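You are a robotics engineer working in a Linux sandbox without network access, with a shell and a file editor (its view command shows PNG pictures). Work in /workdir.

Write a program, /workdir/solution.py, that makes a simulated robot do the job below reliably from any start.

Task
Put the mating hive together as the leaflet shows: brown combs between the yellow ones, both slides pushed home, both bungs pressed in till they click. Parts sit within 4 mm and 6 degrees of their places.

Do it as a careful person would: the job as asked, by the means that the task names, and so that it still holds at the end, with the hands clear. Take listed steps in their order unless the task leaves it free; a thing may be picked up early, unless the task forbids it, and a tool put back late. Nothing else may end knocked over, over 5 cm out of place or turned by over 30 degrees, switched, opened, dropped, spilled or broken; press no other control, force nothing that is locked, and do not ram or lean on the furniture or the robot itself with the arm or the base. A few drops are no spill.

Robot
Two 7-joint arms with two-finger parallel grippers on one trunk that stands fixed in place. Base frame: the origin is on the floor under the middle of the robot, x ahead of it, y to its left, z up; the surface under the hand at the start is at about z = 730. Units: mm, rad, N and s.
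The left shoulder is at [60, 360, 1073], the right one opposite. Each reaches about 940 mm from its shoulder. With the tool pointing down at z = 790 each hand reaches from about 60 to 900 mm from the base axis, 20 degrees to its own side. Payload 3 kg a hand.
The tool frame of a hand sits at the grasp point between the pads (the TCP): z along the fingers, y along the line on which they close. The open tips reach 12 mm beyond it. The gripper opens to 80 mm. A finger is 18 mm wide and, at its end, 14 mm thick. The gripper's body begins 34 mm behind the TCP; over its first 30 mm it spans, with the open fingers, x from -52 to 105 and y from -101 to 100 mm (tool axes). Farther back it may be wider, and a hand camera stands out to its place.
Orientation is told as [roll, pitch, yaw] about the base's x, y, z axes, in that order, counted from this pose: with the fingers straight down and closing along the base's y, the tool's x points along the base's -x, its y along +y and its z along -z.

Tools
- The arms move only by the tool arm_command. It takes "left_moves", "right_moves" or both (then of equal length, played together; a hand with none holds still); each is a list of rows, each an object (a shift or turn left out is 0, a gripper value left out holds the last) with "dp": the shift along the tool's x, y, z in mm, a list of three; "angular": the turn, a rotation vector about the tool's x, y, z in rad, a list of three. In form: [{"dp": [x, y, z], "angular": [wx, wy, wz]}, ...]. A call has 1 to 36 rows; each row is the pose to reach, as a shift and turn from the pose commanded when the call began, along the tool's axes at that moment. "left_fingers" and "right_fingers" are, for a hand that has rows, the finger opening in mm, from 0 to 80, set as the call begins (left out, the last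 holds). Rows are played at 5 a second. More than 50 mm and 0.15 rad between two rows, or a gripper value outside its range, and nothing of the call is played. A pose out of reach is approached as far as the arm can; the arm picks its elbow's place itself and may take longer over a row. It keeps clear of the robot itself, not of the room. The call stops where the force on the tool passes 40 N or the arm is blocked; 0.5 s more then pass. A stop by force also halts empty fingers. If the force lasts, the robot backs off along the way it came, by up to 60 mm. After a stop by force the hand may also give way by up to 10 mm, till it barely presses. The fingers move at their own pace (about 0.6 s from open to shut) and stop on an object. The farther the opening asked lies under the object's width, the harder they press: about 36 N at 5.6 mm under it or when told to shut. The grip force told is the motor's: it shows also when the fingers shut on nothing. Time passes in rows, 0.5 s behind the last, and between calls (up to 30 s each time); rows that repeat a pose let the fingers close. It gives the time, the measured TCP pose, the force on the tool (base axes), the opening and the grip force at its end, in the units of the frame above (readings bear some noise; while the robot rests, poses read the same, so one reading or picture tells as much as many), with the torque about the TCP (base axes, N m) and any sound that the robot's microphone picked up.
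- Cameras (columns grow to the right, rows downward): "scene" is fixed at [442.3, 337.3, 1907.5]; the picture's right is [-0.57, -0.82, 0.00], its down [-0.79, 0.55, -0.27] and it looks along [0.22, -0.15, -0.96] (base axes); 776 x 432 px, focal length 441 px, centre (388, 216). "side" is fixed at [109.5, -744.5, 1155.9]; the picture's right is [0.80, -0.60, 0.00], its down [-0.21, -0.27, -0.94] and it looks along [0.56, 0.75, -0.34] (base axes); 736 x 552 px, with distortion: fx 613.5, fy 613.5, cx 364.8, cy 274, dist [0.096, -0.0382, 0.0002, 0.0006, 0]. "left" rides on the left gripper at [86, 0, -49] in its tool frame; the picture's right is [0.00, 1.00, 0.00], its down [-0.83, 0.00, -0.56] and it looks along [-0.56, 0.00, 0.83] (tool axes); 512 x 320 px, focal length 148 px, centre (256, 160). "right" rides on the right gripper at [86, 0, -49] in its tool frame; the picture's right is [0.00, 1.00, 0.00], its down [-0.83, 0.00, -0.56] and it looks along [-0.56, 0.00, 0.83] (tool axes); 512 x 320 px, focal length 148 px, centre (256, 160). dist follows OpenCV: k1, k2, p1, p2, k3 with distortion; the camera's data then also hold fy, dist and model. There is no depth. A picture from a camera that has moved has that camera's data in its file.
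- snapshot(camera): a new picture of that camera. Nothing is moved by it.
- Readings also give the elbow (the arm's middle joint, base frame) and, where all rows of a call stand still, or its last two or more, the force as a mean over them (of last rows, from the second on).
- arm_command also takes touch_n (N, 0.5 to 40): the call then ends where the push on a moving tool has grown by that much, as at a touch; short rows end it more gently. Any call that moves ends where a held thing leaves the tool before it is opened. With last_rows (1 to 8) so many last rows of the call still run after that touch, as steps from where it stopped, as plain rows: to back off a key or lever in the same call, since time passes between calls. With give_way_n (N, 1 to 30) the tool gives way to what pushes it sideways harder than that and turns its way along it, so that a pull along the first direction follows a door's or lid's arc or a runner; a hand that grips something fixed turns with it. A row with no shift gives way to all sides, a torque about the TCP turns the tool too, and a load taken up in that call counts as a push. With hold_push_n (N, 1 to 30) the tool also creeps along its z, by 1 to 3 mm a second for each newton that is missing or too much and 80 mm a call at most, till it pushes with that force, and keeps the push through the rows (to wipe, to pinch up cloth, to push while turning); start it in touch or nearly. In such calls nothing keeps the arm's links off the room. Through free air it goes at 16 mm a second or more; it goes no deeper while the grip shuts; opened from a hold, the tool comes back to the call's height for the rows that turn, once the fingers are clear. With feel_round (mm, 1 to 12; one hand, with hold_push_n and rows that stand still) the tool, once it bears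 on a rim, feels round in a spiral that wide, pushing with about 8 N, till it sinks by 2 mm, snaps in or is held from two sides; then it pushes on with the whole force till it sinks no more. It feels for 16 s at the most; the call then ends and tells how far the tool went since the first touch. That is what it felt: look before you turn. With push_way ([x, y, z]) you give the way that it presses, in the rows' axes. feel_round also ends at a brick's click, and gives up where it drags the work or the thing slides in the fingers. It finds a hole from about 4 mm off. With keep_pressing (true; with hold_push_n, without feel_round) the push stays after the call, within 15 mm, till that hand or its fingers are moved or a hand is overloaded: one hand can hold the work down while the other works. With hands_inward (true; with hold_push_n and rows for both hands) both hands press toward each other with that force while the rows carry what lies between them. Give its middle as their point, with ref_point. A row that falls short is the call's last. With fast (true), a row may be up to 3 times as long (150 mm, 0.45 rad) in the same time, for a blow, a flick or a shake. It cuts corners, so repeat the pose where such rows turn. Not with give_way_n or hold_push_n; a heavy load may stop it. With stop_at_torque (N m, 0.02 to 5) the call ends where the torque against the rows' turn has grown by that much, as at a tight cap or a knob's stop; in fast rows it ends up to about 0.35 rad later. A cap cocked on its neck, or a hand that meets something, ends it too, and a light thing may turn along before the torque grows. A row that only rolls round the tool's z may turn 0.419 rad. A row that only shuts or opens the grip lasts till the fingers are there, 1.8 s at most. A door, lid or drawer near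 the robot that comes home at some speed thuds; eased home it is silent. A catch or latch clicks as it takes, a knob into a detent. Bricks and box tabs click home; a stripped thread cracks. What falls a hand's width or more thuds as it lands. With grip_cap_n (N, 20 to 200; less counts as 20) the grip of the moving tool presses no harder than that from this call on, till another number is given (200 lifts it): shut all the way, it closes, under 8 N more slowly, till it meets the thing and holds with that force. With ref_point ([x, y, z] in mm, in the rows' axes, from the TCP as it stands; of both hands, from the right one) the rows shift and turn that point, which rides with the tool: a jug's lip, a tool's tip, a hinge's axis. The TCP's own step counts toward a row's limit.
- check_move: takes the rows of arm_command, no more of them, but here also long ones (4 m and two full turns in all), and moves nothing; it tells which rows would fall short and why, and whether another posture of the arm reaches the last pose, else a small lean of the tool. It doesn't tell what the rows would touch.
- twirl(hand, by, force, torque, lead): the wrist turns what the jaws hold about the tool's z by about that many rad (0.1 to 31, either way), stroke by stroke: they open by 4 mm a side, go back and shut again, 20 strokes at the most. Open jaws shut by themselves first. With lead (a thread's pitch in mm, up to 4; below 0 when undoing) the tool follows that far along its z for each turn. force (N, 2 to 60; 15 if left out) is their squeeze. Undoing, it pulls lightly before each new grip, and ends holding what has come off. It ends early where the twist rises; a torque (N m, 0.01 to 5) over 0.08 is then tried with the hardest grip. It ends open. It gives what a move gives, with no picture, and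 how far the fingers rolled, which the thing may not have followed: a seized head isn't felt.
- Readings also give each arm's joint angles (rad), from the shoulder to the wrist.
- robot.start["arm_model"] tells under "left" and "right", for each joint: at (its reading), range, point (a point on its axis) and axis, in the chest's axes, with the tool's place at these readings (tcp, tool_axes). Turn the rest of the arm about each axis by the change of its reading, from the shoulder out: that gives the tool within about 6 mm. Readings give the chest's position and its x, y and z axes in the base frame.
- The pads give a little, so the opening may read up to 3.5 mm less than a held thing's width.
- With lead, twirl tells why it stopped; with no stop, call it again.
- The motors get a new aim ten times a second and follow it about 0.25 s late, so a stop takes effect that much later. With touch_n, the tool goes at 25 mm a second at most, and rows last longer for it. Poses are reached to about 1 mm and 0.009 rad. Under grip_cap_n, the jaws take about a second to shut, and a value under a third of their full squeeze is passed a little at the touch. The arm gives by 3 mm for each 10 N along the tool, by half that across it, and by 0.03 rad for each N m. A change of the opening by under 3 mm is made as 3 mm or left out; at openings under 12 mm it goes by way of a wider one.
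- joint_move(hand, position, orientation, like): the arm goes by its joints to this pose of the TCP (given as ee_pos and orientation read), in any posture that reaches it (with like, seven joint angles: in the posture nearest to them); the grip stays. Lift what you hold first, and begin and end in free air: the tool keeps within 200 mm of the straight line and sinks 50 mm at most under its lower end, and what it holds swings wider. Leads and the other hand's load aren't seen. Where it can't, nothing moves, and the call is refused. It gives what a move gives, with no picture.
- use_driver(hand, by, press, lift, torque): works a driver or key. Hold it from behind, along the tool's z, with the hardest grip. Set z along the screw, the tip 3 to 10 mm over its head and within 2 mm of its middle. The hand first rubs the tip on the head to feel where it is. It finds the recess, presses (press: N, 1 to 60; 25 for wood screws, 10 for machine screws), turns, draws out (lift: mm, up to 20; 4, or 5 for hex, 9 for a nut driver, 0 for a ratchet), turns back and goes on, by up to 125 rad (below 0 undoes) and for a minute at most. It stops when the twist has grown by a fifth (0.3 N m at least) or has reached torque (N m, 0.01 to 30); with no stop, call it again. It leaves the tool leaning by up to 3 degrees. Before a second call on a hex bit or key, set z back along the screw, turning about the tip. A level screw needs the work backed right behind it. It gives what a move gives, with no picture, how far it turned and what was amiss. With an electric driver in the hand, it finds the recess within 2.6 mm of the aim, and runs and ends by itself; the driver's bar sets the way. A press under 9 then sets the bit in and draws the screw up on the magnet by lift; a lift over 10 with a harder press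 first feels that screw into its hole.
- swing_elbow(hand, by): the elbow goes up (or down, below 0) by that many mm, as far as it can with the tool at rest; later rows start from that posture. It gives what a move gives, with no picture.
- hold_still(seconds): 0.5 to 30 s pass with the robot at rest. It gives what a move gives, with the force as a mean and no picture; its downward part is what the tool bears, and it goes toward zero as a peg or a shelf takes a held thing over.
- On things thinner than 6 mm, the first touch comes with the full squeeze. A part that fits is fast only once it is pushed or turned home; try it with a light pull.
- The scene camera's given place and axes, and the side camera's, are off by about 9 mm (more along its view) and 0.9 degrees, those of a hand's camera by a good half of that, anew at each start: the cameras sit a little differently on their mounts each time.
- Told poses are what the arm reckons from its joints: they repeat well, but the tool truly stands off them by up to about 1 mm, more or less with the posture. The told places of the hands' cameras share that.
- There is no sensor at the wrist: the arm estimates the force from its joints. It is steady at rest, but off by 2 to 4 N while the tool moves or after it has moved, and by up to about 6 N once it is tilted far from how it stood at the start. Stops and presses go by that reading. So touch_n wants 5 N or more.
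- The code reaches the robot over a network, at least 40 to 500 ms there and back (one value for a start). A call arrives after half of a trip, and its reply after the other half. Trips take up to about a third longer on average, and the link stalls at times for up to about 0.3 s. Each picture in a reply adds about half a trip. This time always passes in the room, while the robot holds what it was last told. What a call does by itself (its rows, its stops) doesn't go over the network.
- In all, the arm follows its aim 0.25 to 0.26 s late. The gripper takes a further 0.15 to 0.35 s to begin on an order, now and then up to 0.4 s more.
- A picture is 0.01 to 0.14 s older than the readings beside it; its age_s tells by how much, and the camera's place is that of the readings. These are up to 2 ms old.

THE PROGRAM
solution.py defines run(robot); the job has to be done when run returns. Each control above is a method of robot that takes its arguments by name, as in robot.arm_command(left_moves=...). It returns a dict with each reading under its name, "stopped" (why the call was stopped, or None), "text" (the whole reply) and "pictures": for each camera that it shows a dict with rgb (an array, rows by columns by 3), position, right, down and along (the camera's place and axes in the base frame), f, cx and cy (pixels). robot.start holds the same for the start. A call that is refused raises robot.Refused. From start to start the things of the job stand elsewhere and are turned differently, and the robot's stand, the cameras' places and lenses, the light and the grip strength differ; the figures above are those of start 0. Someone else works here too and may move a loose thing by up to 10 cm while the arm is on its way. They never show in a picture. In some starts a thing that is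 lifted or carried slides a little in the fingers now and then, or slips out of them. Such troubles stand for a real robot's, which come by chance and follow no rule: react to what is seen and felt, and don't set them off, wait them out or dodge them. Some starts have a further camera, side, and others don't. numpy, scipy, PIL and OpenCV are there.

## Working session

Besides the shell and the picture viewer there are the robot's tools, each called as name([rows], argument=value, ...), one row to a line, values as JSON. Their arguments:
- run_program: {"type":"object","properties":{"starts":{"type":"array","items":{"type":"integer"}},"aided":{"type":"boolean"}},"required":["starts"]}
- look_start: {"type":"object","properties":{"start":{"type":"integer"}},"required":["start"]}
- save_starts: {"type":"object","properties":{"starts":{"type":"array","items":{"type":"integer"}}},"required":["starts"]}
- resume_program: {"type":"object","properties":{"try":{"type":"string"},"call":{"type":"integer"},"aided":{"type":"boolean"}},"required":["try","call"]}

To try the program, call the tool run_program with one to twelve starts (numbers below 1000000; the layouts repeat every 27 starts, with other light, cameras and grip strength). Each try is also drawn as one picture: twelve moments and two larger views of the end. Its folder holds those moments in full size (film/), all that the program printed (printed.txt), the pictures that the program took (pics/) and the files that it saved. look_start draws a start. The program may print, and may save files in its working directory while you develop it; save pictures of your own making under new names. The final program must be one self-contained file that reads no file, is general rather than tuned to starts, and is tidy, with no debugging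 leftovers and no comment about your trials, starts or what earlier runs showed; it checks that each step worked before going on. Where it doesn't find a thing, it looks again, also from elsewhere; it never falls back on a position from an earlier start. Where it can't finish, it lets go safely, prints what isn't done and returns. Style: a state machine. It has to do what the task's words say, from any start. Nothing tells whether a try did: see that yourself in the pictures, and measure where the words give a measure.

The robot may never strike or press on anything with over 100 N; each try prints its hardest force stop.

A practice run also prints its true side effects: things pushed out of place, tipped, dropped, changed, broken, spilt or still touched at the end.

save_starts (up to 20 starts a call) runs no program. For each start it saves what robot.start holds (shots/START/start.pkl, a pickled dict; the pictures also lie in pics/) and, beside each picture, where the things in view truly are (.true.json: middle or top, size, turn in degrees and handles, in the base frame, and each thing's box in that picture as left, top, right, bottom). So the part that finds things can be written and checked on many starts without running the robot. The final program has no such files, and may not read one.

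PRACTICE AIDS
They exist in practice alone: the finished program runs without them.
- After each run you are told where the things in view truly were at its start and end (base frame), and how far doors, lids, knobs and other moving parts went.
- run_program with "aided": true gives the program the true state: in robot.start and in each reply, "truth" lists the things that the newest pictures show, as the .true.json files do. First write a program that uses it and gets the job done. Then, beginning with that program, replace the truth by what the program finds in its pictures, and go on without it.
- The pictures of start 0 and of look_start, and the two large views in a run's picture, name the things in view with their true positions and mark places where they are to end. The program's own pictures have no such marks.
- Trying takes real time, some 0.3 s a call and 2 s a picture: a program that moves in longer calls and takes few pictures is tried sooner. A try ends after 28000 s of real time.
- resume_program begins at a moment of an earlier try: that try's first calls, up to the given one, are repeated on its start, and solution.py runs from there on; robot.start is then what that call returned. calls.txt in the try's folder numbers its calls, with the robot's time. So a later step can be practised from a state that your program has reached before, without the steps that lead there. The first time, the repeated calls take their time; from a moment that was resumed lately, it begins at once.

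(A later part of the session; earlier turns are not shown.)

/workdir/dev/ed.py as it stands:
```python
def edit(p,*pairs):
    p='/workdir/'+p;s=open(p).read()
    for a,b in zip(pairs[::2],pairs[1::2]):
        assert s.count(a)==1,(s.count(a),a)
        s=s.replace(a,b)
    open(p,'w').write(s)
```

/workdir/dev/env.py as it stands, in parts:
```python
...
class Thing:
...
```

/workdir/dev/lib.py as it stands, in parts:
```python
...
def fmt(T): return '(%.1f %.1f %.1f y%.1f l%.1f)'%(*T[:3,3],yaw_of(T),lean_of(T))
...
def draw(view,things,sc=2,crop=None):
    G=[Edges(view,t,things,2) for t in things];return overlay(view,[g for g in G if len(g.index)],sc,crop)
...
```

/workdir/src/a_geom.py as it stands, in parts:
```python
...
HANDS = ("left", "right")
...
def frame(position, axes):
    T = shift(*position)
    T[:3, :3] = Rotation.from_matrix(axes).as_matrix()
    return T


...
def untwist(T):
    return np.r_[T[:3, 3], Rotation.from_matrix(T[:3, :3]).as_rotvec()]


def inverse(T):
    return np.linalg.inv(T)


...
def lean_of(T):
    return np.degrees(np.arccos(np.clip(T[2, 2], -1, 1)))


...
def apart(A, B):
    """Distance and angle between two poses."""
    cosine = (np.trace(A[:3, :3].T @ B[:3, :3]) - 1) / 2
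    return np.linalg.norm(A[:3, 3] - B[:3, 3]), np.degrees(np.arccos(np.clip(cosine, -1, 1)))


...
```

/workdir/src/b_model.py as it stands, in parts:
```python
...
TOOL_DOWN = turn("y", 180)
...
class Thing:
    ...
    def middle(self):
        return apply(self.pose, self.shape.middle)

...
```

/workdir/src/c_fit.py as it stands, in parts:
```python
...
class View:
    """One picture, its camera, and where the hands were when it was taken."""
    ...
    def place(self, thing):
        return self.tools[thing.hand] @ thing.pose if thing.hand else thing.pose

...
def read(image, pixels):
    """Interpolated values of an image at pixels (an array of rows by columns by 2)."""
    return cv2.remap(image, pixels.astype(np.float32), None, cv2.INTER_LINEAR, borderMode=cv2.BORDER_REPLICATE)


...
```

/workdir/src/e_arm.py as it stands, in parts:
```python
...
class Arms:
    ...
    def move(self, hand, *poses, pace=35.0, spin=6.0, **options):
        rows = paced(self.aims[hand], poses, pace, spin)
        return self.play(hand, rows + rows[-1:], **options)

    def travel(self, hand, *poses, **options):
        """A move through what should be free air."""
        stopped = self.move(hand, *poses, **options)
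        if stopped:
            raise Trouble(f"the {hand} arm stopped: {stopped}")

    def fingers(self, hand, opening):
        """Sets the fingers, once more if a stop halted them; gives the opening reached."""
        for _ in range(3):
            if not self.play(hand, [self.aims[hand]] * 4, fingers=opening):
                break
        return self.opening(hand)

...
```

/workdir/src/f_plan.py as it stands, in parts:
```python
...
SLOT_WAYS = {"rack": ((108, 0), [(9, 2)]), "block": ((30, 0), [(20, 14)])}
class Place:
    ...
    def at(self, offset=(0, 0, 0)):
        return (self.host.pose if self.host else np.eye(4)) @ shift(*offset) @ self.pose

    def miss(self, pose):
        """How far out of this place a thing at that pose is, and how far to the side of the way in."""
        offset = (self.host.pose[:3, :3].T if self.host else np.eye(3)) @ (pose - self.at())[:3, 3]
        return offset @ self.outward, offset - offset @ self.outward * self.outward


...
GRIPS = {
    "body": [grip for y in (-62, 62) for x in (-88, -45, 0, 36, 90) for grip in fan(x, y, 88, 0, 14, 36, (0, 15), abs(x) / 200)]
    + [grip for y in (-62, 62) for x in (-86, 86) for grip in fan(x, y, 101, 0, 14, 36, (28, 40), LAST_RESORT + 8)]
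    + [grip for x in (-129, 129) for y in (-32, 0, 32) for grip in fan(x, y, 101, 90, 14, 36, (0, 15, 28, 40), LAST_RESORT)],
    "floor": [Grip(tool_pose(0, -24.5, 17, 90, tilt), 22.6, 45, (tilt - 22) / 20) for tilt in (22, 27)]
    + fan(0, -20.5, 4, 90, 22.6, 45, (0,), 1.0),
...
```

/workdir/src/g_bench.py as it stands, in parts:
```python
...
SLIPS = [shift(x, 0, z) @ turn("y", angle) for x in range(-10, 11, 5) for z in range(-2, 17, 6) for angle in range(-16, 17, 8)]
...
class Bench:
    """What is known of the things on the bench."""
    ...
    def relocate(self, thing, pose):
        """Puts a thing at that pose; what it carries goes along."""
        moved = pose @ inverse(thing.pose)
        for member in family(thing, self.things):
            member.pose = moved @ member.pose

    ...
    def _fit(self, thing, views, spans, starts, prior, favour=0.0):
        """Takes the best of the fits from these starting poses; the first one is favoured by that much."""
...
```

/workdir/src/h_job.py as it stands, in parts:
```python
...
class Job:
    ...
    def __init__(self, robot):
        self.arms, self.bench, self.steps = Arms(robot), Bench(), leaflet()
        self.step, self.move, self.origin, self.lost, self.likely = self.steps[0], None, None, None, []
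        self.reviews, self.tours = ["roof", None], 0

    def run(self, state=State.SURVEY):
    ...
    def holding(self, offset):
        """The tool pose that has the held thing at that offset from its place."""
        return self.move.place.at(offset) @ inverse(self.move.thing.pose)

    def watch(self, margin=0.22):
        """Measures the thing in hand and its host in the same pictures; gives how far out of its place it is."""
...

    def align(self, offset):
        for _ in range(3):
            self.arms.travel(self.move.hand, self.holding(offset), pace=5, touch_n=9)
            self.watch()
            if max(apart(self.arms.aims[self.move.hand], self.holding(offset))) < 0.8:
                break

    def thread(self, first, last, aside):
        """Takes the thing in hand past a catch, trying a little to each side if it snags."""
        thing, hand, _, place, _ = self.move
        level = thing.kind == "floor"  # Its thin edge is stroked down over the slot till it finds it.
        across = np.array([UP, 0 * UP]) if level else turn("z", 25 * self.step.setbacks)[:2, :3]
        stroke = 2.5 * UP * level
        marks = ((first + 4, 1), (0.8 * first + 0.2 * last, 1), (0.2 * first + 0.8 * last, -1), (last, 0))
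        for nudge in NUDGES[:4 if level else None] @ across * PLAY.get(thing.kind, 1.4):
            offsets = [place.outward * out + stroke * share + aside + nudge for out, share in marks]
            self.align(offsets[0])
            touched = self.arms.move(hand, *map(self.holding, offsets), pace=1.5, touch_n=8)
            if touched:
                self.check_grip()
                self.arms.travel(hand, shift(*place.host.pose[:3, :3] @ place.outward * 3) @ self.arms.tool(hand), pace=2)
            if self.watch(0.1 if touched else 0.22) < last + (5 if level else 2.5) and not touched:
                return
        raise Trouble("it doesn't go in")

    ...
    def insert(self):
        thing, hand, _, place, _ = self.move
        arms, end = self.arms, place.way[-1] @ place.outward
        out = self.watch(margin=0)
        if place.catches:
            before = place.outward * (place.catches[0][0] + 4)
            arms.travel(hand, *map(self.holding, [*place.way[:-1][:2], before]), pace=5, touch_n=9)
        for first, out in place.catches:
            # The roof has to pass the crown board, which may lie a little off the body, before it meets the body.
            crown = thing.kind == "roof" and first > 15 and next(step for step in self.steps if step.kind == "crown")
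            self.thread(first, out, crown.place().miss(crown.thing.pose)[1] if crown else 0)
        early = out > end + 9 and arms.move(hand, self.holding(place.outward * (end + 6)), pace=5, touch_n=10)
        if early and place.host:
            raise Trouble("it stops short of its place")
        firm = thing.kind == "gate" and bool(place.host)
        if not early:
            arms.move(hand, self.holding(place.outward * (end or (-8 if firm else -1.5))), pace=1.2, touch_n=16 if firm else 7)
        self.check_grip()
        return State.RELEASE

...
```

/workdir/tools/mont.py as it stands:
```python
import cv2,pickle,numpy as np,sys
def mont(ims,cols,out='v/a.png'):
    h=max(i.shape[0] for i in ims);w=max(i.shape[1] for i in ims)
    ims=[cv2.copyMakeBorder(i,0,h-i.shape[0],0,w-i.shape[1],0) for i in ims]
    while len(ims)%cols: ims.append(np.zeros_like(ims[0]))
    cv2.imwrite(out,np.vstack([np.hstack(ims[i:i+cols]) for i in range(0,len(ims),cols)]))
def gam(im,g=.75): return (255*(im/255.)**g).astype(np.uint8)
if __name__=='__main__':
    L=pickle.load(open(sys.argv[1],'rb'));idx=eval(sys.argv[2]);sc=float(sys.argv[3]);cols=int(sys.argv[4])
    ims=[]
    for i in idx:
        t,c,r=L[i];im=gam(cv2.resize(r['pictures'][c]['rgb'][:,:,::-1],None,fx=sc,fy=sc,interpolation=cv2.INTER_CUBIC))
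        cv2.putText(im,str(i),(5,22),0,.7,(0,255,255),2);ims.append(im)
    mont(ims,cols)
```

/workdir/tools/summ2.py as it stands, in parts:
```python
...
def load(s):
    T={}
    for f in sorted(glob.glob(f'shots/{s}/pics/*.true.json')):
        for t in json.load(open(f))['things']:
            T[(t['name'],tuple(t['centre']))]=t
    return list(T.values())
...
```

```bash
cd /workdir && ls -t runs | head -14; d=$(ls -dt runs/*361* | head -1); echo $d; cat $d/printed.txt; wc -l $d/calls.txt; cat src/e_arm.py | sed -n 1,196p
```

```text
067_start361
067_start363
067_start354
067_start356
067_start353
067_start358
067_start359
067_start360
067_start355
067_start362
067_start364
067_start357
065_start353
064_start353
runs/067_start361
feeder: the right arm stopped: stopped in row 11 (right hand): the held thing left the tool; the commanded pose is now the measured one
brown comb 1: the left arm stopped: stopped in row 7 (left hand): the held thing left the tool; the commanded pose is now the measured one
brown comb 1: the left arm stopped: stopped in row 9 (left hand): the force on the tool changed by as much as was asked; the commanded pose now lies on the row's line, as far along as the tool got
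brown comb 1: the rack isn't where it was
brown comb 1: the rack isn't where it was
brown comb 1: the rack isn't where it was
brown comb 1: the rack isn't where it was
brown comb 1: the rack isn't where it was
crown board: no way to do it
crown board: no way to do it
crown board: no way to do it
Not done: crown board
Not done: bung 1
Not done: bung 2
Not done: roof
847 runs/067_start361/calls.txt

# ---------------------------------------------------------------- the arms

SIDE = {"left": 1, "right": -1}
OTHER = {"left": "right", "right": "left"}
SHOULDERS = {hand: np.array([60.0, 360.0 * side, 1073.0]) for hand, side in SIDE.items()}
UPPER_ARM, FOREARM, WRIST_OFFSET, HAND_LENGTH = 326.6, 392.8, 88.0, 207.0
FULL_STRETCH = 713.0
TWIST_RANGE = (-195.0, 105.0)
PARKING = (490, 400, 1060, -50, 15)  # Where the left hand waits (x, y, z, yaw, tilt); mirrored for the right one.
OUT_OF_REACH = "out of reach"


class Trouble(Exception):
    """A step didn't go as planned."""


def tool_pose(x, y, z, yaw=0.0, tilt=0.0):
    """Fingers down, turned by yaw, and tilted away from the hand camera's side."""
    return shift(x, y, z) @ turn("z", yaw) @ turn("y", -tilt) @ TOOL_DOWN


def pointing(heading, slope):
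    return np.array([math.cos(heading) * math.cos(slope), math.sin(heading) * math.cos(slope), math.sin(slope)])


class Posture:
    """How an arm with its elbow up reaches a tool pose."""

    def __init__(self, hand, tool):
        self.hand, self.tool, self.shoulder = hand, tool, SHOULDERS[hand]
        z = tool[:3, 2]
        flange = tool[:3, 3] - HAND_LENGTH * z
        forearm = (flange - self.shoulder) * [1, 1, 0]
        for _ in range(5):
            link = forearm - (forearm @ z) * z
            self.link = link / (math.hypot(*link.tolist()) + 1e-9)
            self.wrist = flange - WRIST_OFFSET * self.link
            ahead, aside, up = (self.wrist - self.shoulder).tolist()
            self.stretch, level = math.hypot(ahead, aside, up), math.hypot(ahead, aside)
            cosine = (FOREARM ** 2 + self.stretch ** 2 - UPPER_ARM ** 2) / (2 * FOREARM * self.stretch)
            heading, slope = math.atan2(aside, ahead), math.atan2(up, level) - math.acos(min(cosine, 1))
            forearm = pointing(heading, slope - 0.212)
        self.elbow = self.wrist - FOREARM * pointing(heading, slope)
        self.bend = math.degrees(math.acos(min(max(forearm @ z, -1), 1)))
        dip = -z @ pointing(heading, slope - 0.212 + math.pi / 2) / (math.sin(math.radians(self.bend)) + 1e-9)
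        self.roll = math.degrees(math.acos(min(max(dip, -1), 1)))
        turned = math.degrees(math.atan2(-self.link @ tool[:3, 1], -self.link @ tool[:3, 0])) * SIDE[hand]
        self.twist = (turned + 225) % 360 - 225
        waiting = (PARKING[0], -PARKING[1] * SIDE[hand])
        self.room = min(math.dist(point[:2], waiting) for point in (tool[:3, 3], flange, self.wrist))

    @property
    def feasible(self):
        return (330 < self.stretch < FULL_STRETCH and 8 < self.bend < 160 and self.roll < 95 and self.room > 250
                and TWIST_RANGE[0] < self.twist < TWIST_RANGE[1])

    @property
    def strain(self):
        """Zero for an easy posture, about one next to a limit."""
        excess = [(self.stretch - 680) / 30, (35 - self.bend) / 25, (self.roll - 45) / 40,
                  (self.twist - 80) / 30, (-170 - self.twist) / 30]
        return sum(max(share, 0) ** 2 for share in excess)

    def balls(self):
        """Centres and radii of balls that cover the wrist and the forearm."""
        flange = self.wrist + WRIST_OFFSET * self.link
        centres = [flange + self.tool[:3, 2] * k for k in (-30, 30, 85)] + list(np.linspace(self.wrist, self.elbow, 6))
        return np.array(centres), np.array([58, 58, 56, 85, 80, 72, 72, 72, 80])

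    def twisted(self, twist):
        return self.tool @ turn("z", (self.twist - twist) * SIDE[self.hand])


def within_reach(hand, tool, spare=2.0):
    """The pose, drawn in toward the shoulder if it is too far out."""
    for _ in range(2):
        posture = Posture(hand, tool)
        excess = max(posture.stretch - FULL_STRETCH + spare, 0)
        tool = shift(*(unit((posture.shoulder - posture.wrist) * [1, 1, 0]) * excess)) @ tool
    return tool


def sweep(hand, start, end, step=20.0):
    """Poses from start to end on a straight line, turning the way round that the wrist allows."""
    twists = Posture(hand, start).twist, Posture(hand, end).twist
    axis = np.cross(start[:3, 2], end[:3, 2])
    tip = unit(axis) * np.arctan2(np.linalg.norm(axis), start[:3, 2] @ end[:3, 2])
    count = int(max(apart(start, end)[0] / step, abs(twists[1] - twists[0]) * 4 / step,
                    np.degrees(np.linalg.norm(tip)) * 4 / step)) + 1
    poses = []
    for share in np.arange(1, count) / count:
        tool = twist(np.r_[0, 0, 0, tip * share]) @ start
        tool[:3, 3] = start[:3, 3] + (end[:3, 3] - start[:3, 3]) * share
        poses.append(Posture(hand, within_reach(hand, tool)).twisted(twists[0] + (twists[1] - twists[0]) * share))
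    return poses + [end]


def paced(start, poses, pace, spin):
    """Rows along a path of poses: at most pace mm and spin degrees each, eased at both ends."""
    path = [start] + list(poses)
    marks = np.cumsum([0] + [max(d / pace, a / spin, 1e-6) for d, a in map(apart, path, path[1:])])
    count = int(np.ceil(marks[-1] + min(marks[-1], 2.0)))
    speeds = np.minimum(np.minimum(np.arange(1, count + 1), np.arange(count, 0, -1)) / 3, 1)
    rows = []
    for mark in np.cumsum(speeds) / speeds.sum() * marks[-1]:
        k = min(max(np.searchsorted(marks, mark), 1), len(marks) - 1)
        rows.append(between(path[k - 1], path[k], (mark - marks[k - 1]) / (marks[k] - marks[k - 1])))
    return rows


class Arms:
    """The robot's controls in terms of poses in the base frame."""

    def __init__(self, robot):
        self.robot, self.reply = robot, robot.start
        self.mounts = {camera: np.eye(4) for camera in HANDS}
        self.aims = {hand: self.tool(hand) for hand in HANDS}
        self.clicks, self.tinges = 0, {}

    def tool(self, hand):
        axes = Rotation.from_euler("xyz", self.reply[hand + "_orientation"]).as_matrix()
        return frame(self.reply[hand + "_ee_pos"], axes) @ TOOL_DOWN

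    def opening(self, hand):
        return self.reply[hand + "_opening"]

    def wound_up(self, hand):
        """Whether the shoulder's joints have crept far round against each other, or the wrist has turned over."""
        swing, _, swivel, _, roll, *_ = self.reply[hand + "_joint angles"]
        return max(abs(swing), abs(swivel)) > 1.3 or abs(roll) > 2.2

    def raise_elbow(self, hand):
        """With the elbow back and out to the side, the shoulder would wind itself up on the next long reach."""
        _, nod, swivel, *_ = self.reply[hand + "_joint angles"]
        if nod < 0 and abs(np.sin(nod) * np.sin(swivel)) > 0.28 and not self.wound_up(hand):
            self.reply = self.robot.swing_elbow(hand=hand, by=45)
            self.aims[hand] = self.tool(hand)

    def unwind(self, hand):
        """Changes to the plain posture for the present pose; gives whether that was possible."""
        swing, nod, swivel, elbow, _, bend, _ = self.reply[hand + "_joint angles"]
        heading, spin = np.radians([wrap(np.degrees(swing + swivel)), Posture(hand, self.tool(hand)).twist])
        like = [heading, nod * np.cos(swivel), 0.0, elbow, 0.0, max(bend, 0.5), spin]
        try:
            self.reply = self.robot.joint_move(hand=hand, position=list(self.reply[hand + "_ee_pos"]), like=like,
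                                               orientation=list(self.reply[hand + "_orientation"]))
        except self.robot.Refused:
            return False
        self.aims[hand] = self.tool(hand)
        return True

    def play(self, hand, rows, fingers=None, **options):
        """Plays rows of poses; gives the reason if the arm stopped on the way."""
        for first in range(0, len(rows), 36):
            batch = rows[first:first + 36]
            steps = [untwist(inverse(self.aims[hand]) @ row) for row in batch]
            order = {hand + "_moves": [{"dp": s[:3].tolist(), "angular": s[3:].tolist()} for s in steps]}
            if fingers is not None:
                order[hand + "_fingers"] = float(fingers)
            self.reply = self.robot.arm_command(**order, **options)
            self.clicks += any(line.startswith("heard") and ("snap" in line or "click" in line)
                               for line in self.reply["text"].splitlines())
            miss = max(apart(self.tool(hand), batch[-1]))
            stopped = self.reply["stopped"] or (OUT_OF_REACH if OUT_OF_REACH in self.reply["text"] and miss > 6 else None)
            # Rows count from the commanded pose, round which the joints' friction scatters the measured one.
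            self.aims[hand] = between(batch[-1], self.tool(hand), 1.0 if stopped or miss > 3 else 0.3)
            if stopped:
                return stopped
        return None

    def move(self, hand, *poses, pace=35.0, spin=6.0, **options):
        rows = paced(self.aims[hand], poses, pace, spin)
        return self.play(hand, rows + rows[-1:], **options)

    def travel(self, hand, *poses, **options):
        """A move through what should be free air."""
        stopped = self.move(hand, *poses, **options)
        if stopped:
            raise Trouble(f"the {hand} arm stopped: {stopped}")

    def fingers(self, hand, opening):
        """Sets the fingers, once more if a stop halted them; gives the opening reached."""
        for _ in range(3):
            if not self.play(hand, [self.aims[hand]] * 4, fingers=opening):
                break
        return self.opening(hand)

    def snapshot(self, camera):
        picture = self.robot.snapshot(camera=camera)["pictures"][camera]
        view = View(camera, picture, self.mounts, {hand: self.tool(hand) for hand in HANDS},
                    {hand: self.opening(hand) for hand in HANDS})
        if camera not in self.tinges:  # Each camera's first picture is one of the survey's.
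            self.tinges[camera] = view.colour_cast()
        view.tinge = self.tinges[camera]
        return view
```

```bash
cd /workdir && d=runs/067_start361; ls $d | head; sed -n 1,6p $d/calls.txt | cut -c1-220; grep -n "snapshot" $d/calls.txt | wc -l; ls $d/pics | sed -n '1,400p' | awk -F_ '{print $1}' | uniq | tr '\n' ' ' | cut -c1-1500
```

```text
calls.txt
film
film.png
pics
printed.txt
solution.py
1 3.0 s arm_command
2 6.2 s arm_command
3 9.6 s arm_command
4 9.7 s snapshot
5 12.4 s arm_command
6 12.4 s snapshot
411
000 005 008 010 013 016 020 022 025 027 030 034 035 037 047 048 052 053 056 064 065 069 070 072 078 079 083 084 086 087 094 095 100 101 106 107 109 118 119 122 123 125 131 132 135 136 138 139 145 146 150 151 153 161 162 164 165 167 173 174 177 178 180 181 187 188 190 191 193 202 205 207 209 213 215 217 219 222 223 228 229 236 237 239 244 245 251 252 256 257 259 265 266 271 272 276 277 279 284 285 288 289 291 292 298 299 302 303 305 312 313 316 317 319 320 322 323 327 328 332 333 335 343 345 347 349 352 353 355 361 362 368 369 373 374 376 377 379 380 383 384 386 387 389 390 392 393 396 397 399 400 402 403 405 406 409 410 412 413 415 416 419 420 423 424 426 427 429 430 432 433 436 437 439 440 442 443 445 446 449 450 452 453 455 456 458 459 462 463 465 466 469 470 472 473 477 479 
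```

```bash
cd /workdir && grep -n "SLOT_WAYS" -A8 src/f_plan.py | head -80; grep -n "def present_place" -A22 src/f_plan.py; grep -n "^class Place" -A45 src/*.py | cut -d- -f3- | head -60; ls dev | tr '\n' ' '
```

```text
36:SLOT_WAYS = {"rack": ((108, 0), [(9, 2)]), "block": ((30, 0), [(20, 14)])}
37-
38-
39-class Place:
40-    """Where a thing is to go: a pose on a host (or on the bench), and the way in as shifts from it.
41-
42-    A plain number stands for a shift outward.  The catches are the stretches on which the thing could snag.
43-    A thing that is let go leaning tips into the settled pose."""
44-
--
64:    return Place(thing.host, inverse(thing.host.pose) @ thing.pose, *SLOT_WAYS[thing.host.kind])
65-
66-
67-def pinch(x, y, tip, yaw, tilt):
68-    """The tool pose that has the fingers' lowest corner at that height."""
69-    angle = np.radians(tilt)
70-    return tool_pose(x, y, tip + 12.6 * np.cos(angle) + 9.5 * abs(np.sin(angle)), yaw, tilt)
71-
72-
--
331:            return ([Place(block, slot @ flip @ rest, *SLOT_WAYS["block"]) for rest in rests for flip in FLIPS]
332-                    for block in self.others if block.kind == "block" for slot in BLOCK_SLOTS)
333-        spots = SPOTS[abs(SPOTS[:, 1]) <= 320][:60]
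334-        if self.fallen:  # To turn a part over, the hand needs room on two sides.
335-            room = np.min([other.shape.distance(apply(inverse(other.pose), SPOTS)) for other in self.others], 0)
336-            spots = np.vstack([SPOTS[room > 115][::2][:12], spots])
337-        rests = [turn("z", yaw) @ rest for rest in rests for yaw in range(0, 360, 30)]
338-        brink = self.edge + (15 if self.canted else 30)
339-        return ([Place(None, on_table(x, y, 0) @ rest) for rest in rests
60:def present_place(thing):
61-    """The place in which a thing stands, for putting it back."""
62-    if not thing.host:
63-        return Place(None, thing.pose)
64-    return Place(thing.host, inverse(thing.host.pose) @ thing.pose, *SLOT_WAYS[thing.host.kind])
65-
66-
67-def pinch(x, y, tip, yaw, tilt):
68-    """The tool pose that has the fingers' lowest corner at that height."""
69-    angle = np.radians(tilt)
70-    return tool_pose(x, y, tip + 12.6 * np.cos(angle) + 9.5 * abs(np.sin(angle)), yaw, tilt)
71-
72-
73-def poking(point, way, tool):
74-    """The pose, turned like tool, at which shut fingertips that come that way touch the point."""
75-    edge = apply(tool, [9.5 * np.clip(10 * tool[:3, 0] @ way, -1, 1), 0, 12])
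76-    return shift(*(point - edge)) @ tool
77-
78-
79-def fan(x, y, tip, yaw, width, opening, tilts=(0, 10, 20, 30), cost=0.0):
80-    """Grips from above, with the hand tilted either way."""
81-    return [Grip(pinch(x, y, tip, yaw + side, way * tilt), width, opening, cost + 0.5 * (tilt / 30) ** 2)
82-            for tilt in tilts for way in (1, -1)[:1 + (tilt > 0)] for side in (0, 180)]
src/f_plan.py:39:class Place:
    """Where a thing is to go: a pose on a host (or on the bench), and the way in as shifts from it.

    A plain number stands for a shift outward.  The catches are the stretches on which the thing could snag.
    A thing that is let go leaning tips into the settled pose."""

    def __init__(self, host, pose, way=(10, 0), catches=(), outward=UP, settled=None):
        self.host, self.pose, self.catches = host, pose, catches
        self.settled = pose if settled is None else settled
        self.outward = np.array(outward, float)
        self.way = [self.outward * offset if np.isscalar(offset) else np.array(offset, float) for offset in way]

    def at(self, offset=(0, 0, 0)):
        return (self.host.pose if self.host else np.eye(4)) @ shift(*offset) @ self.pose

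    def miss(self, pose):
        """How far out of this place a thing at that pose is, and how far to the side of the way in."""
        offset = (self.host.pose[:3, :3].T if self.host else np.eye(3)) @ (pose - self.at())[:3, 3]
        return offset @ self.outward, offset - offset @ self.outward * self.outward


def present_place(thing):
    """The place in which a thing stands, for putting it back."""
    if not thing.host:
        return Place(None, thing.pose)
    return Place(thing.host, inverse(thing.host.pose) @ thing.pose, *SLOT_WAYS[thing.host.kind])


def pinch(x, y, tip, yaw, tilt):
    """The tool pose that has the fingers' lowest corner at that height."""
    angle = np.radians(tilt)
    return tool_pose(x, y, tip + 12.6 * np.cos(angle) + 9.5 * abs(np.sin(angle)), yaw, tilt)


def poking(point, way, tool):
    """The pose, turned like tool, at which shut fingertips that come that way touch the point."""
    edge = apply(tool, [9.5 * np.clip(10 * tool[:3, 0] @ way, -1, 1), 0, 12])
    return shift(*(point - edge)) @ tool


def fan(x, y, tip, yaw, width, opening, tilts=(0, 10, 20, 30), cost=0.0):
    """Grips from above, with the hand tilted either way."""
    return [Grip(pinch(x, y, tip, yaw + side, way * tilt), width, opening, cost + 0.5 * (tilt / 30) ** 2)
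            for tilt in tilts for way in (1, -1)[:1 + (tilt > 0)] for side in (0, 180)]


base0.py cal.py cal2.py calruns.pkl cases.py cases2.py col.py col2.py dbg.py dbg2.py dims.py drops.py e1.py e2.py e3.py e4.py ed.py env.py episodes.pkl episodes.py fitdims.py good.pkl hist.py leaf.pkl leaf.py lg lib.py m1.py notes p1.py p2.py p3.py p4.py p5.py p6.py par ph2.py ph3.py ph4.py ph5.py phys.py refine.py rel.py sd show.py slips.py sm sv.py t2 t_all.py t_b2.py t_bd.py t_body.py t_bung.py t_bw.py t_crown.py t_e.py t_find.py t_flat.py t_fr.py t_held.py t_held2.py t_held3.py t_hunt.py t_job.py t_kind.py t_mv.py t_none.py t_open.py t_pl.py t_plan.py t_pres.py t_resc.py t_st.py t_sv.py t_tries.py t_watch.py t_watch2.py t_why.py tf th tj tk tm top.py tp tr wb.py x1.py x2.py x3.py x4.py x5.py x6.py x7.py x8.py x9.py xb.py 
```

```bash
cd /workdir && d=runs/067_start361; sed -n 335,420p $d/calls.txt | tr '\n' ';'; echo; cat dev/t_watch2.py | head -70; ls $d/pics | grep -E '^(36|37|38)' | tr '\n' ' '; cat $d/pics/373_left.json
```

```text
335 743.8 s snapshot;336 743.9 s snapshot;337 745.3 s arm_command;338 745.4 s snapshot;339 745.6 s snapshot;340 749.1 s arm_command;341 750.5 s arm_command;342 750.6 s snapshot;343 750.8 s snapshot;344 752.9 s arm_command;345 753.0 s snapshot;346 753.1 s snapshot;347 755.1 s arm_command;348 755.1 s snapshot;349 755.3 s snapshot;350 757.4 s arm_command;351 757.5 s snapshot;352 757.7 s snapshot;353 761.2 s arm_command;354 762.6 s arm_command;355 762.7 s snapshot;356 762.8 s snapshot;357 764.9 s arm_command;358 765.0 s snapshot;359 765.1 s snapshot;360 767.0 s arm_command;361 767.1 s snapshot;362 767.3 s snapshot;363 769.2 s arm_command;364 769.3 s snapshot;365 769.5 s snapshot;366 772.7 s arm_command;367 774.3 s arm_command;368 774.4 s snapshot;369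 774.5 s snapshot;370 775.9 s arm_command;371 776.0 s snapshot;372 776.2 s snapshot;373 778.3 s arm_command;374 778.4 s snapshot;375 778.5 s snapshot;376 780.6 s arm_command;377 780.7 s snapshot;378 780.9 s snapshot;379 784.7 s arm_command;380 786.3 s arm_command;381 786.4 s snapshot;382 786.5 s snapshot;383 788.5 s arm_command;384 788.6 s snapshot;385 788.8 s snapshot;386 790.9 s arm_command;387 791.0 s snapshot;388 791.1 s snapshot;389 793.2 s arm_command;390 793.3 s snapshot;391 793.5 s snapshot;392 797.1 s arm_command;393 798.5 s arm_command;394 798.6 s snapshot;395 798.8 s snapshot;396 800.9 s arm_command;397 801.0 s snapshot;398 801.1 s snapshot;399 802.3 s arm_command;400 802.4 s snapshot;401 802.5 s snapshot;402 803.8 s arm_command;403 803.9 s snapshot;404 804.0 s snapshot;405 806.6 s arm_command;406 808.0 s arm_command;407 808.1 s snapshot;408 808.5 s snapshot;409 810.6 s arm_command;410 810.7 s snapshot;411 810.8 s snapshot;412 812.0 s arm_command;413 812.1 s snapshot;414 812.3 s snapshot;415 813.6 s arm_command;416 813.8 s snapshot;417 813.9 s snapshot;418 817.3 s arm_command;419 818.7 s arm_command;420 818.8 s snapshot;
import pickle,numpy as np
np.set_printoptions(suppress=True,precision=1,linewidth=200)
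rows=sorted(pickle.load(open('/tmp/watch0.pkl','rb'))+pickle.load(open('/tmp/watch1.pkl','rb')),key=lambda r:r[:2])
rel=lambda r:np.linalg.norm((r[4]-r[5])[:2])
for kind in sorted({r[3] for r in rows}):
    S=[rel(r) for r in rows if r[3]==kind and r[2]>0];print(kind.ljust(10),len(S),np.nanpercentile(S,[50,90,100]))
seen=set()
for r in rows:
    if (rel(r)>3.7 or r[2]>0 and (r[6][0]>2 or r[7][0]>2.5)) and (r[0],r[3],round(rel(r))) not in seen: seen.add((r[0],r[3],round(rel(r))));print(r[0],r[1],r[2],r[3],r[4],r[5],np.array(r[6]),np.array(r[7]))
361_left.json 361_left.png 362_right.json 362_right.png 368_left.json 368_left.png 369_right.json 369_right.png 373_left.json 373_left.png 374_right.json 374_right.png 376_left.json 376_left.png 377_right.json 377_right.png 379_left.json 379_left.png 380_right.json 380_right.png 383_left.json 383_left.png 384_right.json 384_right.png 386_left.json 386_left.png 387_right.json 387_right.png 389_left.json 389_left.png {"position": [562.9, 360.2, 925.2], "right": [0.0688, 0.9976, -0.0054], "down": [0.896, -0.0594, 0.44], "along": [0.4385, -0.0351, -0.898], "f": 148.0, "cx": 256.0, "cy": 160.0, "age_s": 0.016}
```

View /workdir/runs/067_start361/film.png

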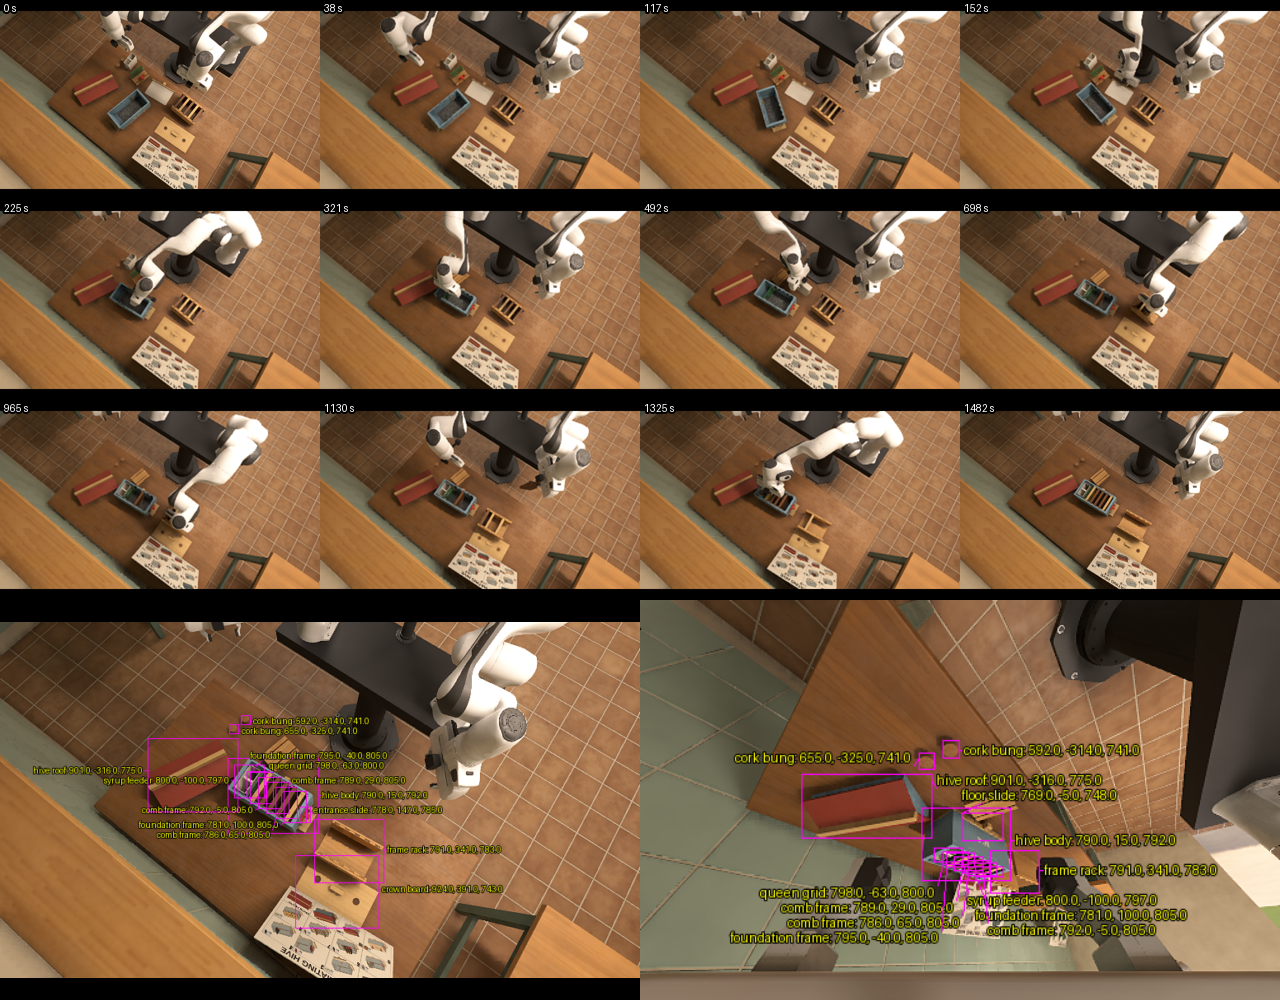

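```bash
cd /workdir && cat > /tmp/e.py <<'EOF'
exec(open('dev/ed.py').read())
edit('src/h_job.py',
'''        self.reviews, self.tours = ["roof", None], 0
''','''        self.reviews, self.tours, self.holder_spot = ["roof", None], 0, None
''',
'''    def align(self, offset):
        for _ in range(3):
            self.arms.travel(self.move.hand, self.holding(offset), pace=5, touch_n=9)
            self.watch()
            if max(apart(self.arms.aims[self.move.hand], self.holding(offset))) < 0.8:
                break
''','''    def shoves_holder(self):
        """Whether the thing in hand has pushed the rack or block along since it was brought over it."""
        return self.holder_spot is not None and math.dist(self.move.place.host.middle[:2], self.holder_spot) > 10

    def align(self, offset):
        for _ in range(3):
            self.arms.travel(self.move.hand, self.holding(offset), pace=5, touch_n=9)
            self.watch()
            if max(apart(self.arms.aims[self.move.hand], self.holding(offset))) < 0.8 or self.shoves_holder():
                break
''',
'''            self.align(offsets[0])
''','''            self.align(offsets[0])
            if self.shoves_holder():  # The holder has lined itself up with the thing, which sits askew in the fingers.
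                tool = self.arms.tool(hand)
                self.bench.relocate(thing, inverse(tool) @ place.at(place.outward * place.miss(tool @ thing.pose)[0]))
                return
''',
'''        out = self.watch(margin=0)
''','''        out = self.watch(margin=0)
        self.holder_spot = place.host.middle[:2] if place.host and place.host.kind in SLOT_WAYS else None
''')
EOF
timeout 20 python /tmp/e.py; diff -r src src_bak_14; cat dev/t_held3.py | head -60; grep -n "def middle" -B1 -A3 src/*.py
```

```text
diff -r src/h_job.py src_bak_14/h_job.py
48c48
<         self.reviews, self.tours, self.holder_spot = ["roof", None], 0, None
---
>         self.reviews, self.tours = ["roof", None], 0
168,171d167
<     def shoves_holder(self):
<         """Whether the thing in hand has pushed the rack or block along since it was brought over it."""
<         return self.holder_spot is not None and math.dist(self.move.place.host.middle[:2], self.holder_spot) > 10
< 
176c172
<             if max(apart(self.arms.aims[self.move.hand], self.holding(offset))) < 0.8 or self.shoves_holder():
---
>             if max(apart(self.arms.aims[self.move.hand], self.holding(offset))) < 0.8:
189,192d184
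<             if self.shoves_holder():  # The holder has lined itself up with the thing, which sits askew in the fingers.
<                 tool = self.arms.tool(hand)
<                 self.bench.relocate(thing, inverse(tool) @ place.at(place.outward * place.miss(tool @ thing.pose)[0]))
<                 return
355d346
<         self.holder_spot = place.host.middle[:2] if place.host and place.host.kind in SLOT_WAYS else None
exec(open('/workdir/dev/lib.py').read())
import re
np.set_printoptions(suppress=True,precision=1)
OLD=SLIPS;NEW=[shift(x,0,z)@turn('y',a) for x in (-10,-5,0,5,10) for z in (-2,4,10,16) for a in (-16,-8,0,8,16)]
cases=[]
for f in sorted(glob.glob('/workdir/runs/0[34]*/log.txt')):
    prev=-99
    for l in open(f):
        m=re.match(r'   see v\[(\d+), (\d+)\] (\w+)\(held\) m([\d.]+) w([\d.]+).* d\[(.*?)\] ([\d.]+)deg err\[(.*?)\]',l)
        if m and (float(m[4])<0.63 or float(m[5])<0.45) and int(m[1])-prev>8: cases.append((f.split('/')[-2],int(m[1])));prev=int(m[1])
print(len(cases))
for r,n in cases[int(sys.argv[1])::2]:
    try: V=[lv(r,n),lv(r,n+1)]
    except Exception: continue
    out=[]
    for S in (OLD,NEW):
        SLIPS=S;B=Bench();B.things=thaw(V[0].e['things']);t=B.held
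        c=[u for u in V[0].e['truth']+V[1].e['truth'] if KIND.get(u['name'])==t.kind]
        B.measure_held(t,V,0);m=apply(V[0].place(t),t.shape.middle)
        out.append((t.match,t.weakest,min((m-u['centre'] for u in c),key=np.linalg.norm)))
    if np.linalg.norm(out[0][2]-out[1][2])>1: print(r,n,t.kind,*['m%.2f w%.2f %s |'%o for o in out],flush=True)
src/b_model.py-93-    @property
src/b_model.py:94:    def middle(self):
src/b_model.py-95-        return apply(self.pose, self.shape.middle)
src/b_model.py-96-
src/b_model.py-97-    @property
```

```bash
cd /workdir && cat dev/t_watch.py | head -70; sed -n 1,60p dev/lib.py
```

```text
# replays the watches with the present estimator: error of held thing relative to its host
exec(open('/workdir/dev/lib.py').read())
E=pickle.load(open('/workdir/dev/episodes.pkl','rb'));part=int(sys.argv[1]);rows=[]
def terr(t,v,truth):
    m=apply(v.place(t),t.shape.middle);c=[u for u in truth if KIND.get(u['name'])==t.kind]
    return min((m-u['centre'] for u in c),key=np.linalg.norm) if c else np.full(3,np.nan)
for ei,e in enumerate(E):
    if ei%2!=part or len(e['looks'])<3: continue
    B=None
    for k,(a,b,first) in enumerate(e['looks'][:14]):
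        V=[lv(e['run'],a),lv(e['run'],b)];V[1].mounts=V[0].mounts;truth=V[1].e['truth']
        if B is None:B=Bench();B.things=V[0].things;t=B.held;host=B.all('crown' if t.kind=='bung' else 'body')[0]
        p=t.pose,host.pose
        B.measure_held(t,V,0 if first else .22)
        try:B.measure(host,V,(5,3,2))
        except Lost:print('LOST',e['run'],a,t.kind,host.match,host.weakest,host.seen,host.grain)
        rows.append((e['run'],a,k,t.kind,terr(t,V[0],truth),terr(host,V[0],truth),apart(p[0],t.pose),apart(p[1],host.pose),host.grain))
pickle.dump(rows,open('/tmp/watch%d.pkl'%part,'wb'))
import sys,pickle,time,glob,json,os
sys.path.insert(0,'/workdir/tools')
for _f in sorted(glob.glob('/workdir/src/[a-y]*.py')): exec(compile(open(_f).read(),_f,'exec'))
from mont import mont,gam
def fmt(T): return '(%.1f %.1f %.1f y%.1f l%.1f)'%(*T[:3,3],yaw_of(T),lean_of(T))
KIND={'hive body':'body','floor slide':'floor','entrance slide':'gate','queen grid':'grid','syrup feeder':'feeder','foundation frame':'foundation','comb frame':'comb','crown board':'crown','hive roof':'roof','cork bung':'bung','slotted block':'block','frame rack':'rack'}
def from_truth(L):
    out=[]
    for t in L:
        if t['name'] not in KIND: continue
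        k=KIND[t['name']];R=turn('z',t['yaw'])@turn('y',-t['tilt'] if k=='gate' and t['tilt']<5 else t['tilt'] if k=='grid' else 0)
        if k=='gate' and t['tilt']>5: R=turn('z',t['yaw'])@turn('y',t['tilt']*(1 if t['tilt']>80 else -1))
        out.append(Thing(k,shift(*t['centre'])@R@shift(*-SHAPES[k].middle)))
    return out
def truth(s):
    T={}
    for f in sorted(glob.glob(f'/workdir/shots/{s%27}/pics/*.true.json')):
        for t in json.load(open(f))['things']: T[(t['name'],tuple(t['centre']))]=t
    return from_truth(T.values())
def load_views(path,keep_mounts=False):
    L=pickle.load(open(path,'rb'));m={c:np.eye(4) for c in HANDS+('scene',)};V=[]
    for e in L:
        T=e['told'];v=View(e['camera'],dict(rgb=e['rgb'],position=T[:3,3],right=T[:3,0],down=T[:3,1],along=T[:3,2],f=e['f'],cx=e['centre'][0]+.5,cy=e['centre'][1]+.5),e['mounts'] if keep_mounts else m,e['tools'],e['openings']);v.e=e;V.append(v)
    return V
def start_views(s):
    st=pickle.load(open(f'/workdir/shots/{s}/start.pkl','rb'))
    class R: start=st
    a=Arms(R)
    return [View(c,st['pictures'][c],a.mounts,{h:a.tool(h) for h in HANDS},{h:80 for h in HANDS}) for c in('left','right','scene')]
def overlay(view,groups,sc=3,crop=None):
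    im=gam(cv2.resize(np.clip(view.rgb,0,255).astype('u1')[:,:,::-1],None,fx=sc,fy=sc,interpolation=cv2.INTER_CUBIC))
    allp=[]
    for g in groups:
        if g.view is not view: continue
        px=view.project(apply(view.place(g.thing),g.points))[0];w=g.pull(.8)[1]/g.trust;allp.append(px)
        for p,a in zip(px,w): cv2.circle(im,tuple(np.round(((p+.5)*sc-.5)*16).astype(int)),12,(0,255,0) if a>.4 else (255,0,255),-1,cv2.LINE_AA,4)
    if crop and allp:
        p=np.vstack(allp);a=np.maximum(p.min(0)-crop,0)*sc;b=(p.max(0)+crop)*sc;im=im[int(a[1]):int(b[1]),int(a[0]):int(b[0])]
    return im
def draw(view,things,sc=2,crop=None):
    G=[Edges(view,t,things,2) for t in things];return overlay(view,[g for g in G if len(g.index)],sc,crop)
def thaw(L):
    th=[Thing(k,p,r) for k,p,r,_,_ in L]
    for t,e in zip(th,L): t.host=None if e[3] is None else th[e[3]];t.hand=e[4]
    return th
def rundir(r): return glob.glob('/workdir/runs/%s*'%r)[0] if not os.path.isdir('/workdir/runs/'+r) else '/workdir/runs/'+r
def lv(r,n):
    e=pickle.load(open(rundir(r)+'/views/%d.pkl'%n,'rb'));T=e['told']
    v=View(e['camera'],dict(rgb=e['rgb'],position=T[:3,3],right=T[:3,0],down=T[:3,1],along=T[:3,2],f=e['f'],cx=e['centre'][0]+.5,cy=e['centre'][1]+.5),e['mounts'],e['tools'],e['openings']);v.e=e;v.things=thaw(e['things']);v.n=n;return v
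def job_at(r,n):
    S=pickle.load(open(rundir(r)+'/state/%d.pkl'%n,'rb'));J=Job.__new__(Job);J.bench=Bench();th=J.bench.things=thaw(S['things']);J.steps=leaflet()
    for s,(i,done),c in zip(J.steps,S['steps'],S['clicked']):s.thing=None if i is None else th[i];s.done=done;s.clicked=c
    class A: reply=dict(clock=0)
    J.arms=A;J.step=J.next_step();return J
Planner.edge=511.
```

```bash
cd /workdir && diff -r src src_bak_14 | grep -c '^<'; cmp solution.py clean_066.py && echo "solution.py still the tested build"; grep -n "^class View" -A48 src/*.py | cut -d- -f3- | cut -c1-150; grep -n "def frame_grips\|FRAMES" src/f_plan.py | head
```

```text
11
solution.py still the tested build
src/c_fit.py:7:class View:
    """One picture, its camera, and where the hands were when it was taken."""

    def __init__(self, camera, picture, mounts, tools, openings):
        self.camera, self.mounts, self.tools, self.openings = camera, mounts, tools, openings
        self.rgb = cv2.GaussianBlur(np.asarray(picture["rgb"], np.float32), (0, 0), 0.5)
        self.told = frame(picture["position"], np.array([picture[k] for k in ("right", "down", "along")]).T)
        self.f, self.centre = picture["f"], np.array([picture["cx"], picture["cy"]]) - 0.5
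        self.size, self.tinge = np.array(self.rgb.shape[1::-1]), np.zeros(2)

    @property
    def pose(self):
        return self.told @ self.mounts[self.camera]

    def project(self, points):
        """Pixels of base-frame points, and which of them lie in the picture."""
        local = apply(inverse(self.pose), points)
        pixels = local[..., :2] / np.maximum(local[..., 2:], 1) * self.f + self.centre
        return pixels, (local[..., 2] > 15) & ((pixels > 3) & (pixels < self.size - 4)).all(-1)

    def rays(self, pixels):
        return unit(np.c_[(pixels - self.centre) / self.f, np.ones(len(pixels))] @ self.pose[:3, :3].T)

    def place(self, thing):
        return self.tools[thing.hand] @ thing.pose if thing.hand else thing.pose

    def cast(self, things, pixels):
        """Range, colour and surface normal that the models predict at these pixels."""
        origin, ways = self.pose[:3, 3], self.rays(pixels)
        reach = (TABLE - origin[2]) / np.minimum(ways[:, 2], -1e-6)
        ground = origin + ways * reach[:, None]
        bench = (abs(ground[:, 0] - 900) < 360) & (abs(ground[:, 1]) < 560)
        colour, normal = np.where(bench, COLOURS.index("table"), COLOURS.index("any")), np.tile(UP, (len(ways), 1))
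        reach += 10
        bodies = [(thing.shape, self.place(thing)) for thing in things]
        for hand in HANDS:
            bodies += hand_bodies(self.tools[hand], self.openings[hand], hand != self.camera)
        for shape, pose in bodies:
            t, face = shape.cast(apply(inverse(pose), origin), ways @ pose[:3, :3])
            hit = t < reach
            reach[hit], colour[hit] = t[hit], shape.colours[shape.owner[face[hit]]]
            normal[hit] = shape.planes[face[hit], :3] @ pose[:3, :3].T
        return reach, colour, normal

    @cached_property
    def masks(self):
        """For each pixel: whether no hand hides it, and whether the bench lies behind it."""
        coarse = np.stack(np.meshgrid(*(np.arange(1.5, n, 4) for n in self.size)), -1)
        colour = self.cast([], coarse.reshape(-1, 2))[1].reshape(coarse.shape[:2])
144:    **dict.fromkeys(FRAMES, (round_rim(50, 92, 15.4, 32) + by_lugs() + fan(0, 0, 87.5, 90, 16, 26, cost=1.0),
149:          **dict.fromkeys(FRAMES, canted(round_rim(50, 92, 15.4, 46, 11, 45), 20, 30, 40))}
154:HOLDS = {**dict.fromkeys(FRAMES, [(0, 0, 41), (0, 46, 0), (0, -46, 0), (0, 0, -42)]),
232:    return grip.width + 4 if thing.kind in FRAMES and place.host else grip.opening
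572:        if self.thing.kind not in FRAMES or max(apart(place.at(), self.pose)) > 22:
632:        point = self.top([0, 0, 41 * (thing.kind in FRAMES)])  # A frame is pressed on its top bar.
797:        return (-4 < out - slack < (1.8 if self.kind == "floor" else 3.0) and angle < (2.2 if self.kind in FRAMES else 5.5)
```

```bash
cd /workdir && cat > /tmp/h.py <<'EOF'
exec(open('/workdir/dev/lib.py').read())
np.set_printoptions(suppress=True,precision=1,linewidth=200)
D='/workdir/runs/067_start361/pics/'
CAM=frame([86,0,-49],np.array([[0,1,0],[-.829,0,-.559],[-.559,0,.829]]).T)
def pic(n,c):
    j=json.load(open(D+'%03d_%s.json'%(n,c)));j['rgb']=cv2.imread(D+'%03d_%s.png'%(n,c))[:,:,::-1];return j
def tool(j):
    A=np.array([j[k] for k in('right','down','along')]).T;U,_,Vt=np.linalg.svd(A)
    U2,_,V2=np.linalg.svd(CAM[:3,:3]);C=frame(CAM[:3,3],U2@V2)
    return frame(j['position'],U@Vt)@inverse(C)
mounts={c:np.eye(4) for c in HANDS}
def views(n):
    L,R=pic(n,'left'),pic(n+1,'right');T=dict(left=tool(L),right=tool(R));O=dict(left=14,right=80)
    return [View('left',L,mounts,T,O),View('right',R,mounts,T,O)]
print([k for k in globals() if k.isupper() and 'GRIP' in k])
ims=[]
for n in (312,361,368,373):
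    V=views(n);T=V[0].tools['left'];print(n,fmt(T@inverse(TOOL_DOWN)))
    t=Thing('comb',np.eye(4));t.hand='left';B=Bench();B.things=[t]
    res=[]
    for g in GRIPS['comb']:
        p=inverse(g.pose)
        if lean_of(T@p)<6: 
            t.pose=p;B._fit(t,V,(5,3,2),[p],in_fingers);res.append((t.match+t.weakest,t.match,t.weakest,p,t.pose))
    res.sort(key=lambda r:-r[0])
    for r in res[:3]: print('  nominal',untwist(r[3])[:3],'m%.2f w%.2f'%r[1:3],'moved',np.array(apart(r[3],r[4])),fmt(T@r[4]))
    p=res[0][3];t.pose=res[0][4];ims.append(draw(V[0],[t],2)[100:640,200:830])
    t0=time.time();B._fit(t,V,(4,2),[s@p for s in SLIPS],in_fingers)
    print('  slips m%.2f w%.2f'%(t.match,t.weakest),np.array(apart(p,t.pose)),fmt(T@t.pose),'%.1fs'%(time.time()-t0));ims.append(draw(V[0],[t],2)[100:640,200:830])
cv2.imwrite('/tmp/a.png',cv2.resize(np.vstack([np.hstack(ims[0::2]),np.hstack(ims[1::2])]),None,fx=.7,fy=.7,interpolation=cv2.INTER_AREA))
EOF
timeout 200 python /tmp/h.py
```

```text
['GRIPS']
312 (787.6 31.3 967.0 y-174.9 l9.6)
  nominal [-15.8   0.   89.7] m0.50 w0.40 moved [2.5 1.5] (787.0 31.7 873.5 y94.6 l1.1)
  nominal [-16.9   0.   95.6] m0.49 w0.40 moved [2.8 0.6] (786.7 31.6 872.7 y-85.5 l0.6)
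  nominal [-15.8   0.   89.7] m0.49 w0.39 moved [2.5 1.6] (787.1 31.9 873.6 y-85.3 l1.2)
  slips m0.48 w0.41 [2.4 7.2] (788.9 32.1 877.0 y94.8 l6.8) 1.1s
361 (786.1 65.2 967.5 y-174.9 l10.3)
  nominal [-16.9   0.   95.6] m0.51 w0.44 moved [4.  2.3] (783.1 64.6 868.8 y95.8 l1.8)
  nominal [-16.9   0.   95.6] m0.49 w0.43 moved [4.4 3.1] (782.6 64.7 868.7 y-84.4 l2.7)
  nominal [-15.8   0.   89.7] m0.46 w0.39 moved [2.4 1.9] (784.5 65.0 875.3 y95.7 l1.4)
  slips m0.51 w0.46 [13.   8.2] (773.8 64.0 868.5 y96.4 l7.7) 1.2s
368 (634.5 356.6 962.3 y-3.6 l11.6)
  nominal [-15.8   0.   89.7] m0.41 w0.39 moved [0.8 1.2] (632.6 355.0 871.7 y86.1 l0.6)
  nominal [-15.8   0.   89.7] m0.39 w0.36 moved [0.9 1.3] (632.8 355.2 871.5 y-93.8 l0.6)
  nominal [-16.9   0.   95.6] m0.34 w0.31 moved [1.3 0.2] (632.7 355.0 864.3 y-93.6 l1.6)
  slips m0.57 w0.55 [21.  9.] (612.5 356.6 879.0 y85.9 l10.5) 0.9s
373 (641.2 354.5 864.9 y-4.0 l7.9)
  nominal [-15.8   0.   89.7] m0.41 w0.37 moved [3.6 1.3] (646.5 353.2 771.0 y85.1 l3.0)
  nominal [-15.8   0.   89.7] m0.39 w0.36 moved [3.3 1.3] (646.3 353.4 771.1 y-95.0 l2.8)
  nominal [-16.9   0.   95.6] m0.35 w0.31 moved [4.3 0.9] (647.8 353.6 765.0 y86.3 l2.8)
  slips m0.53 w0.48 [19.6  8.7] (625.6 354.8 778.9 y85.5 l6.6) 1.1s
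```

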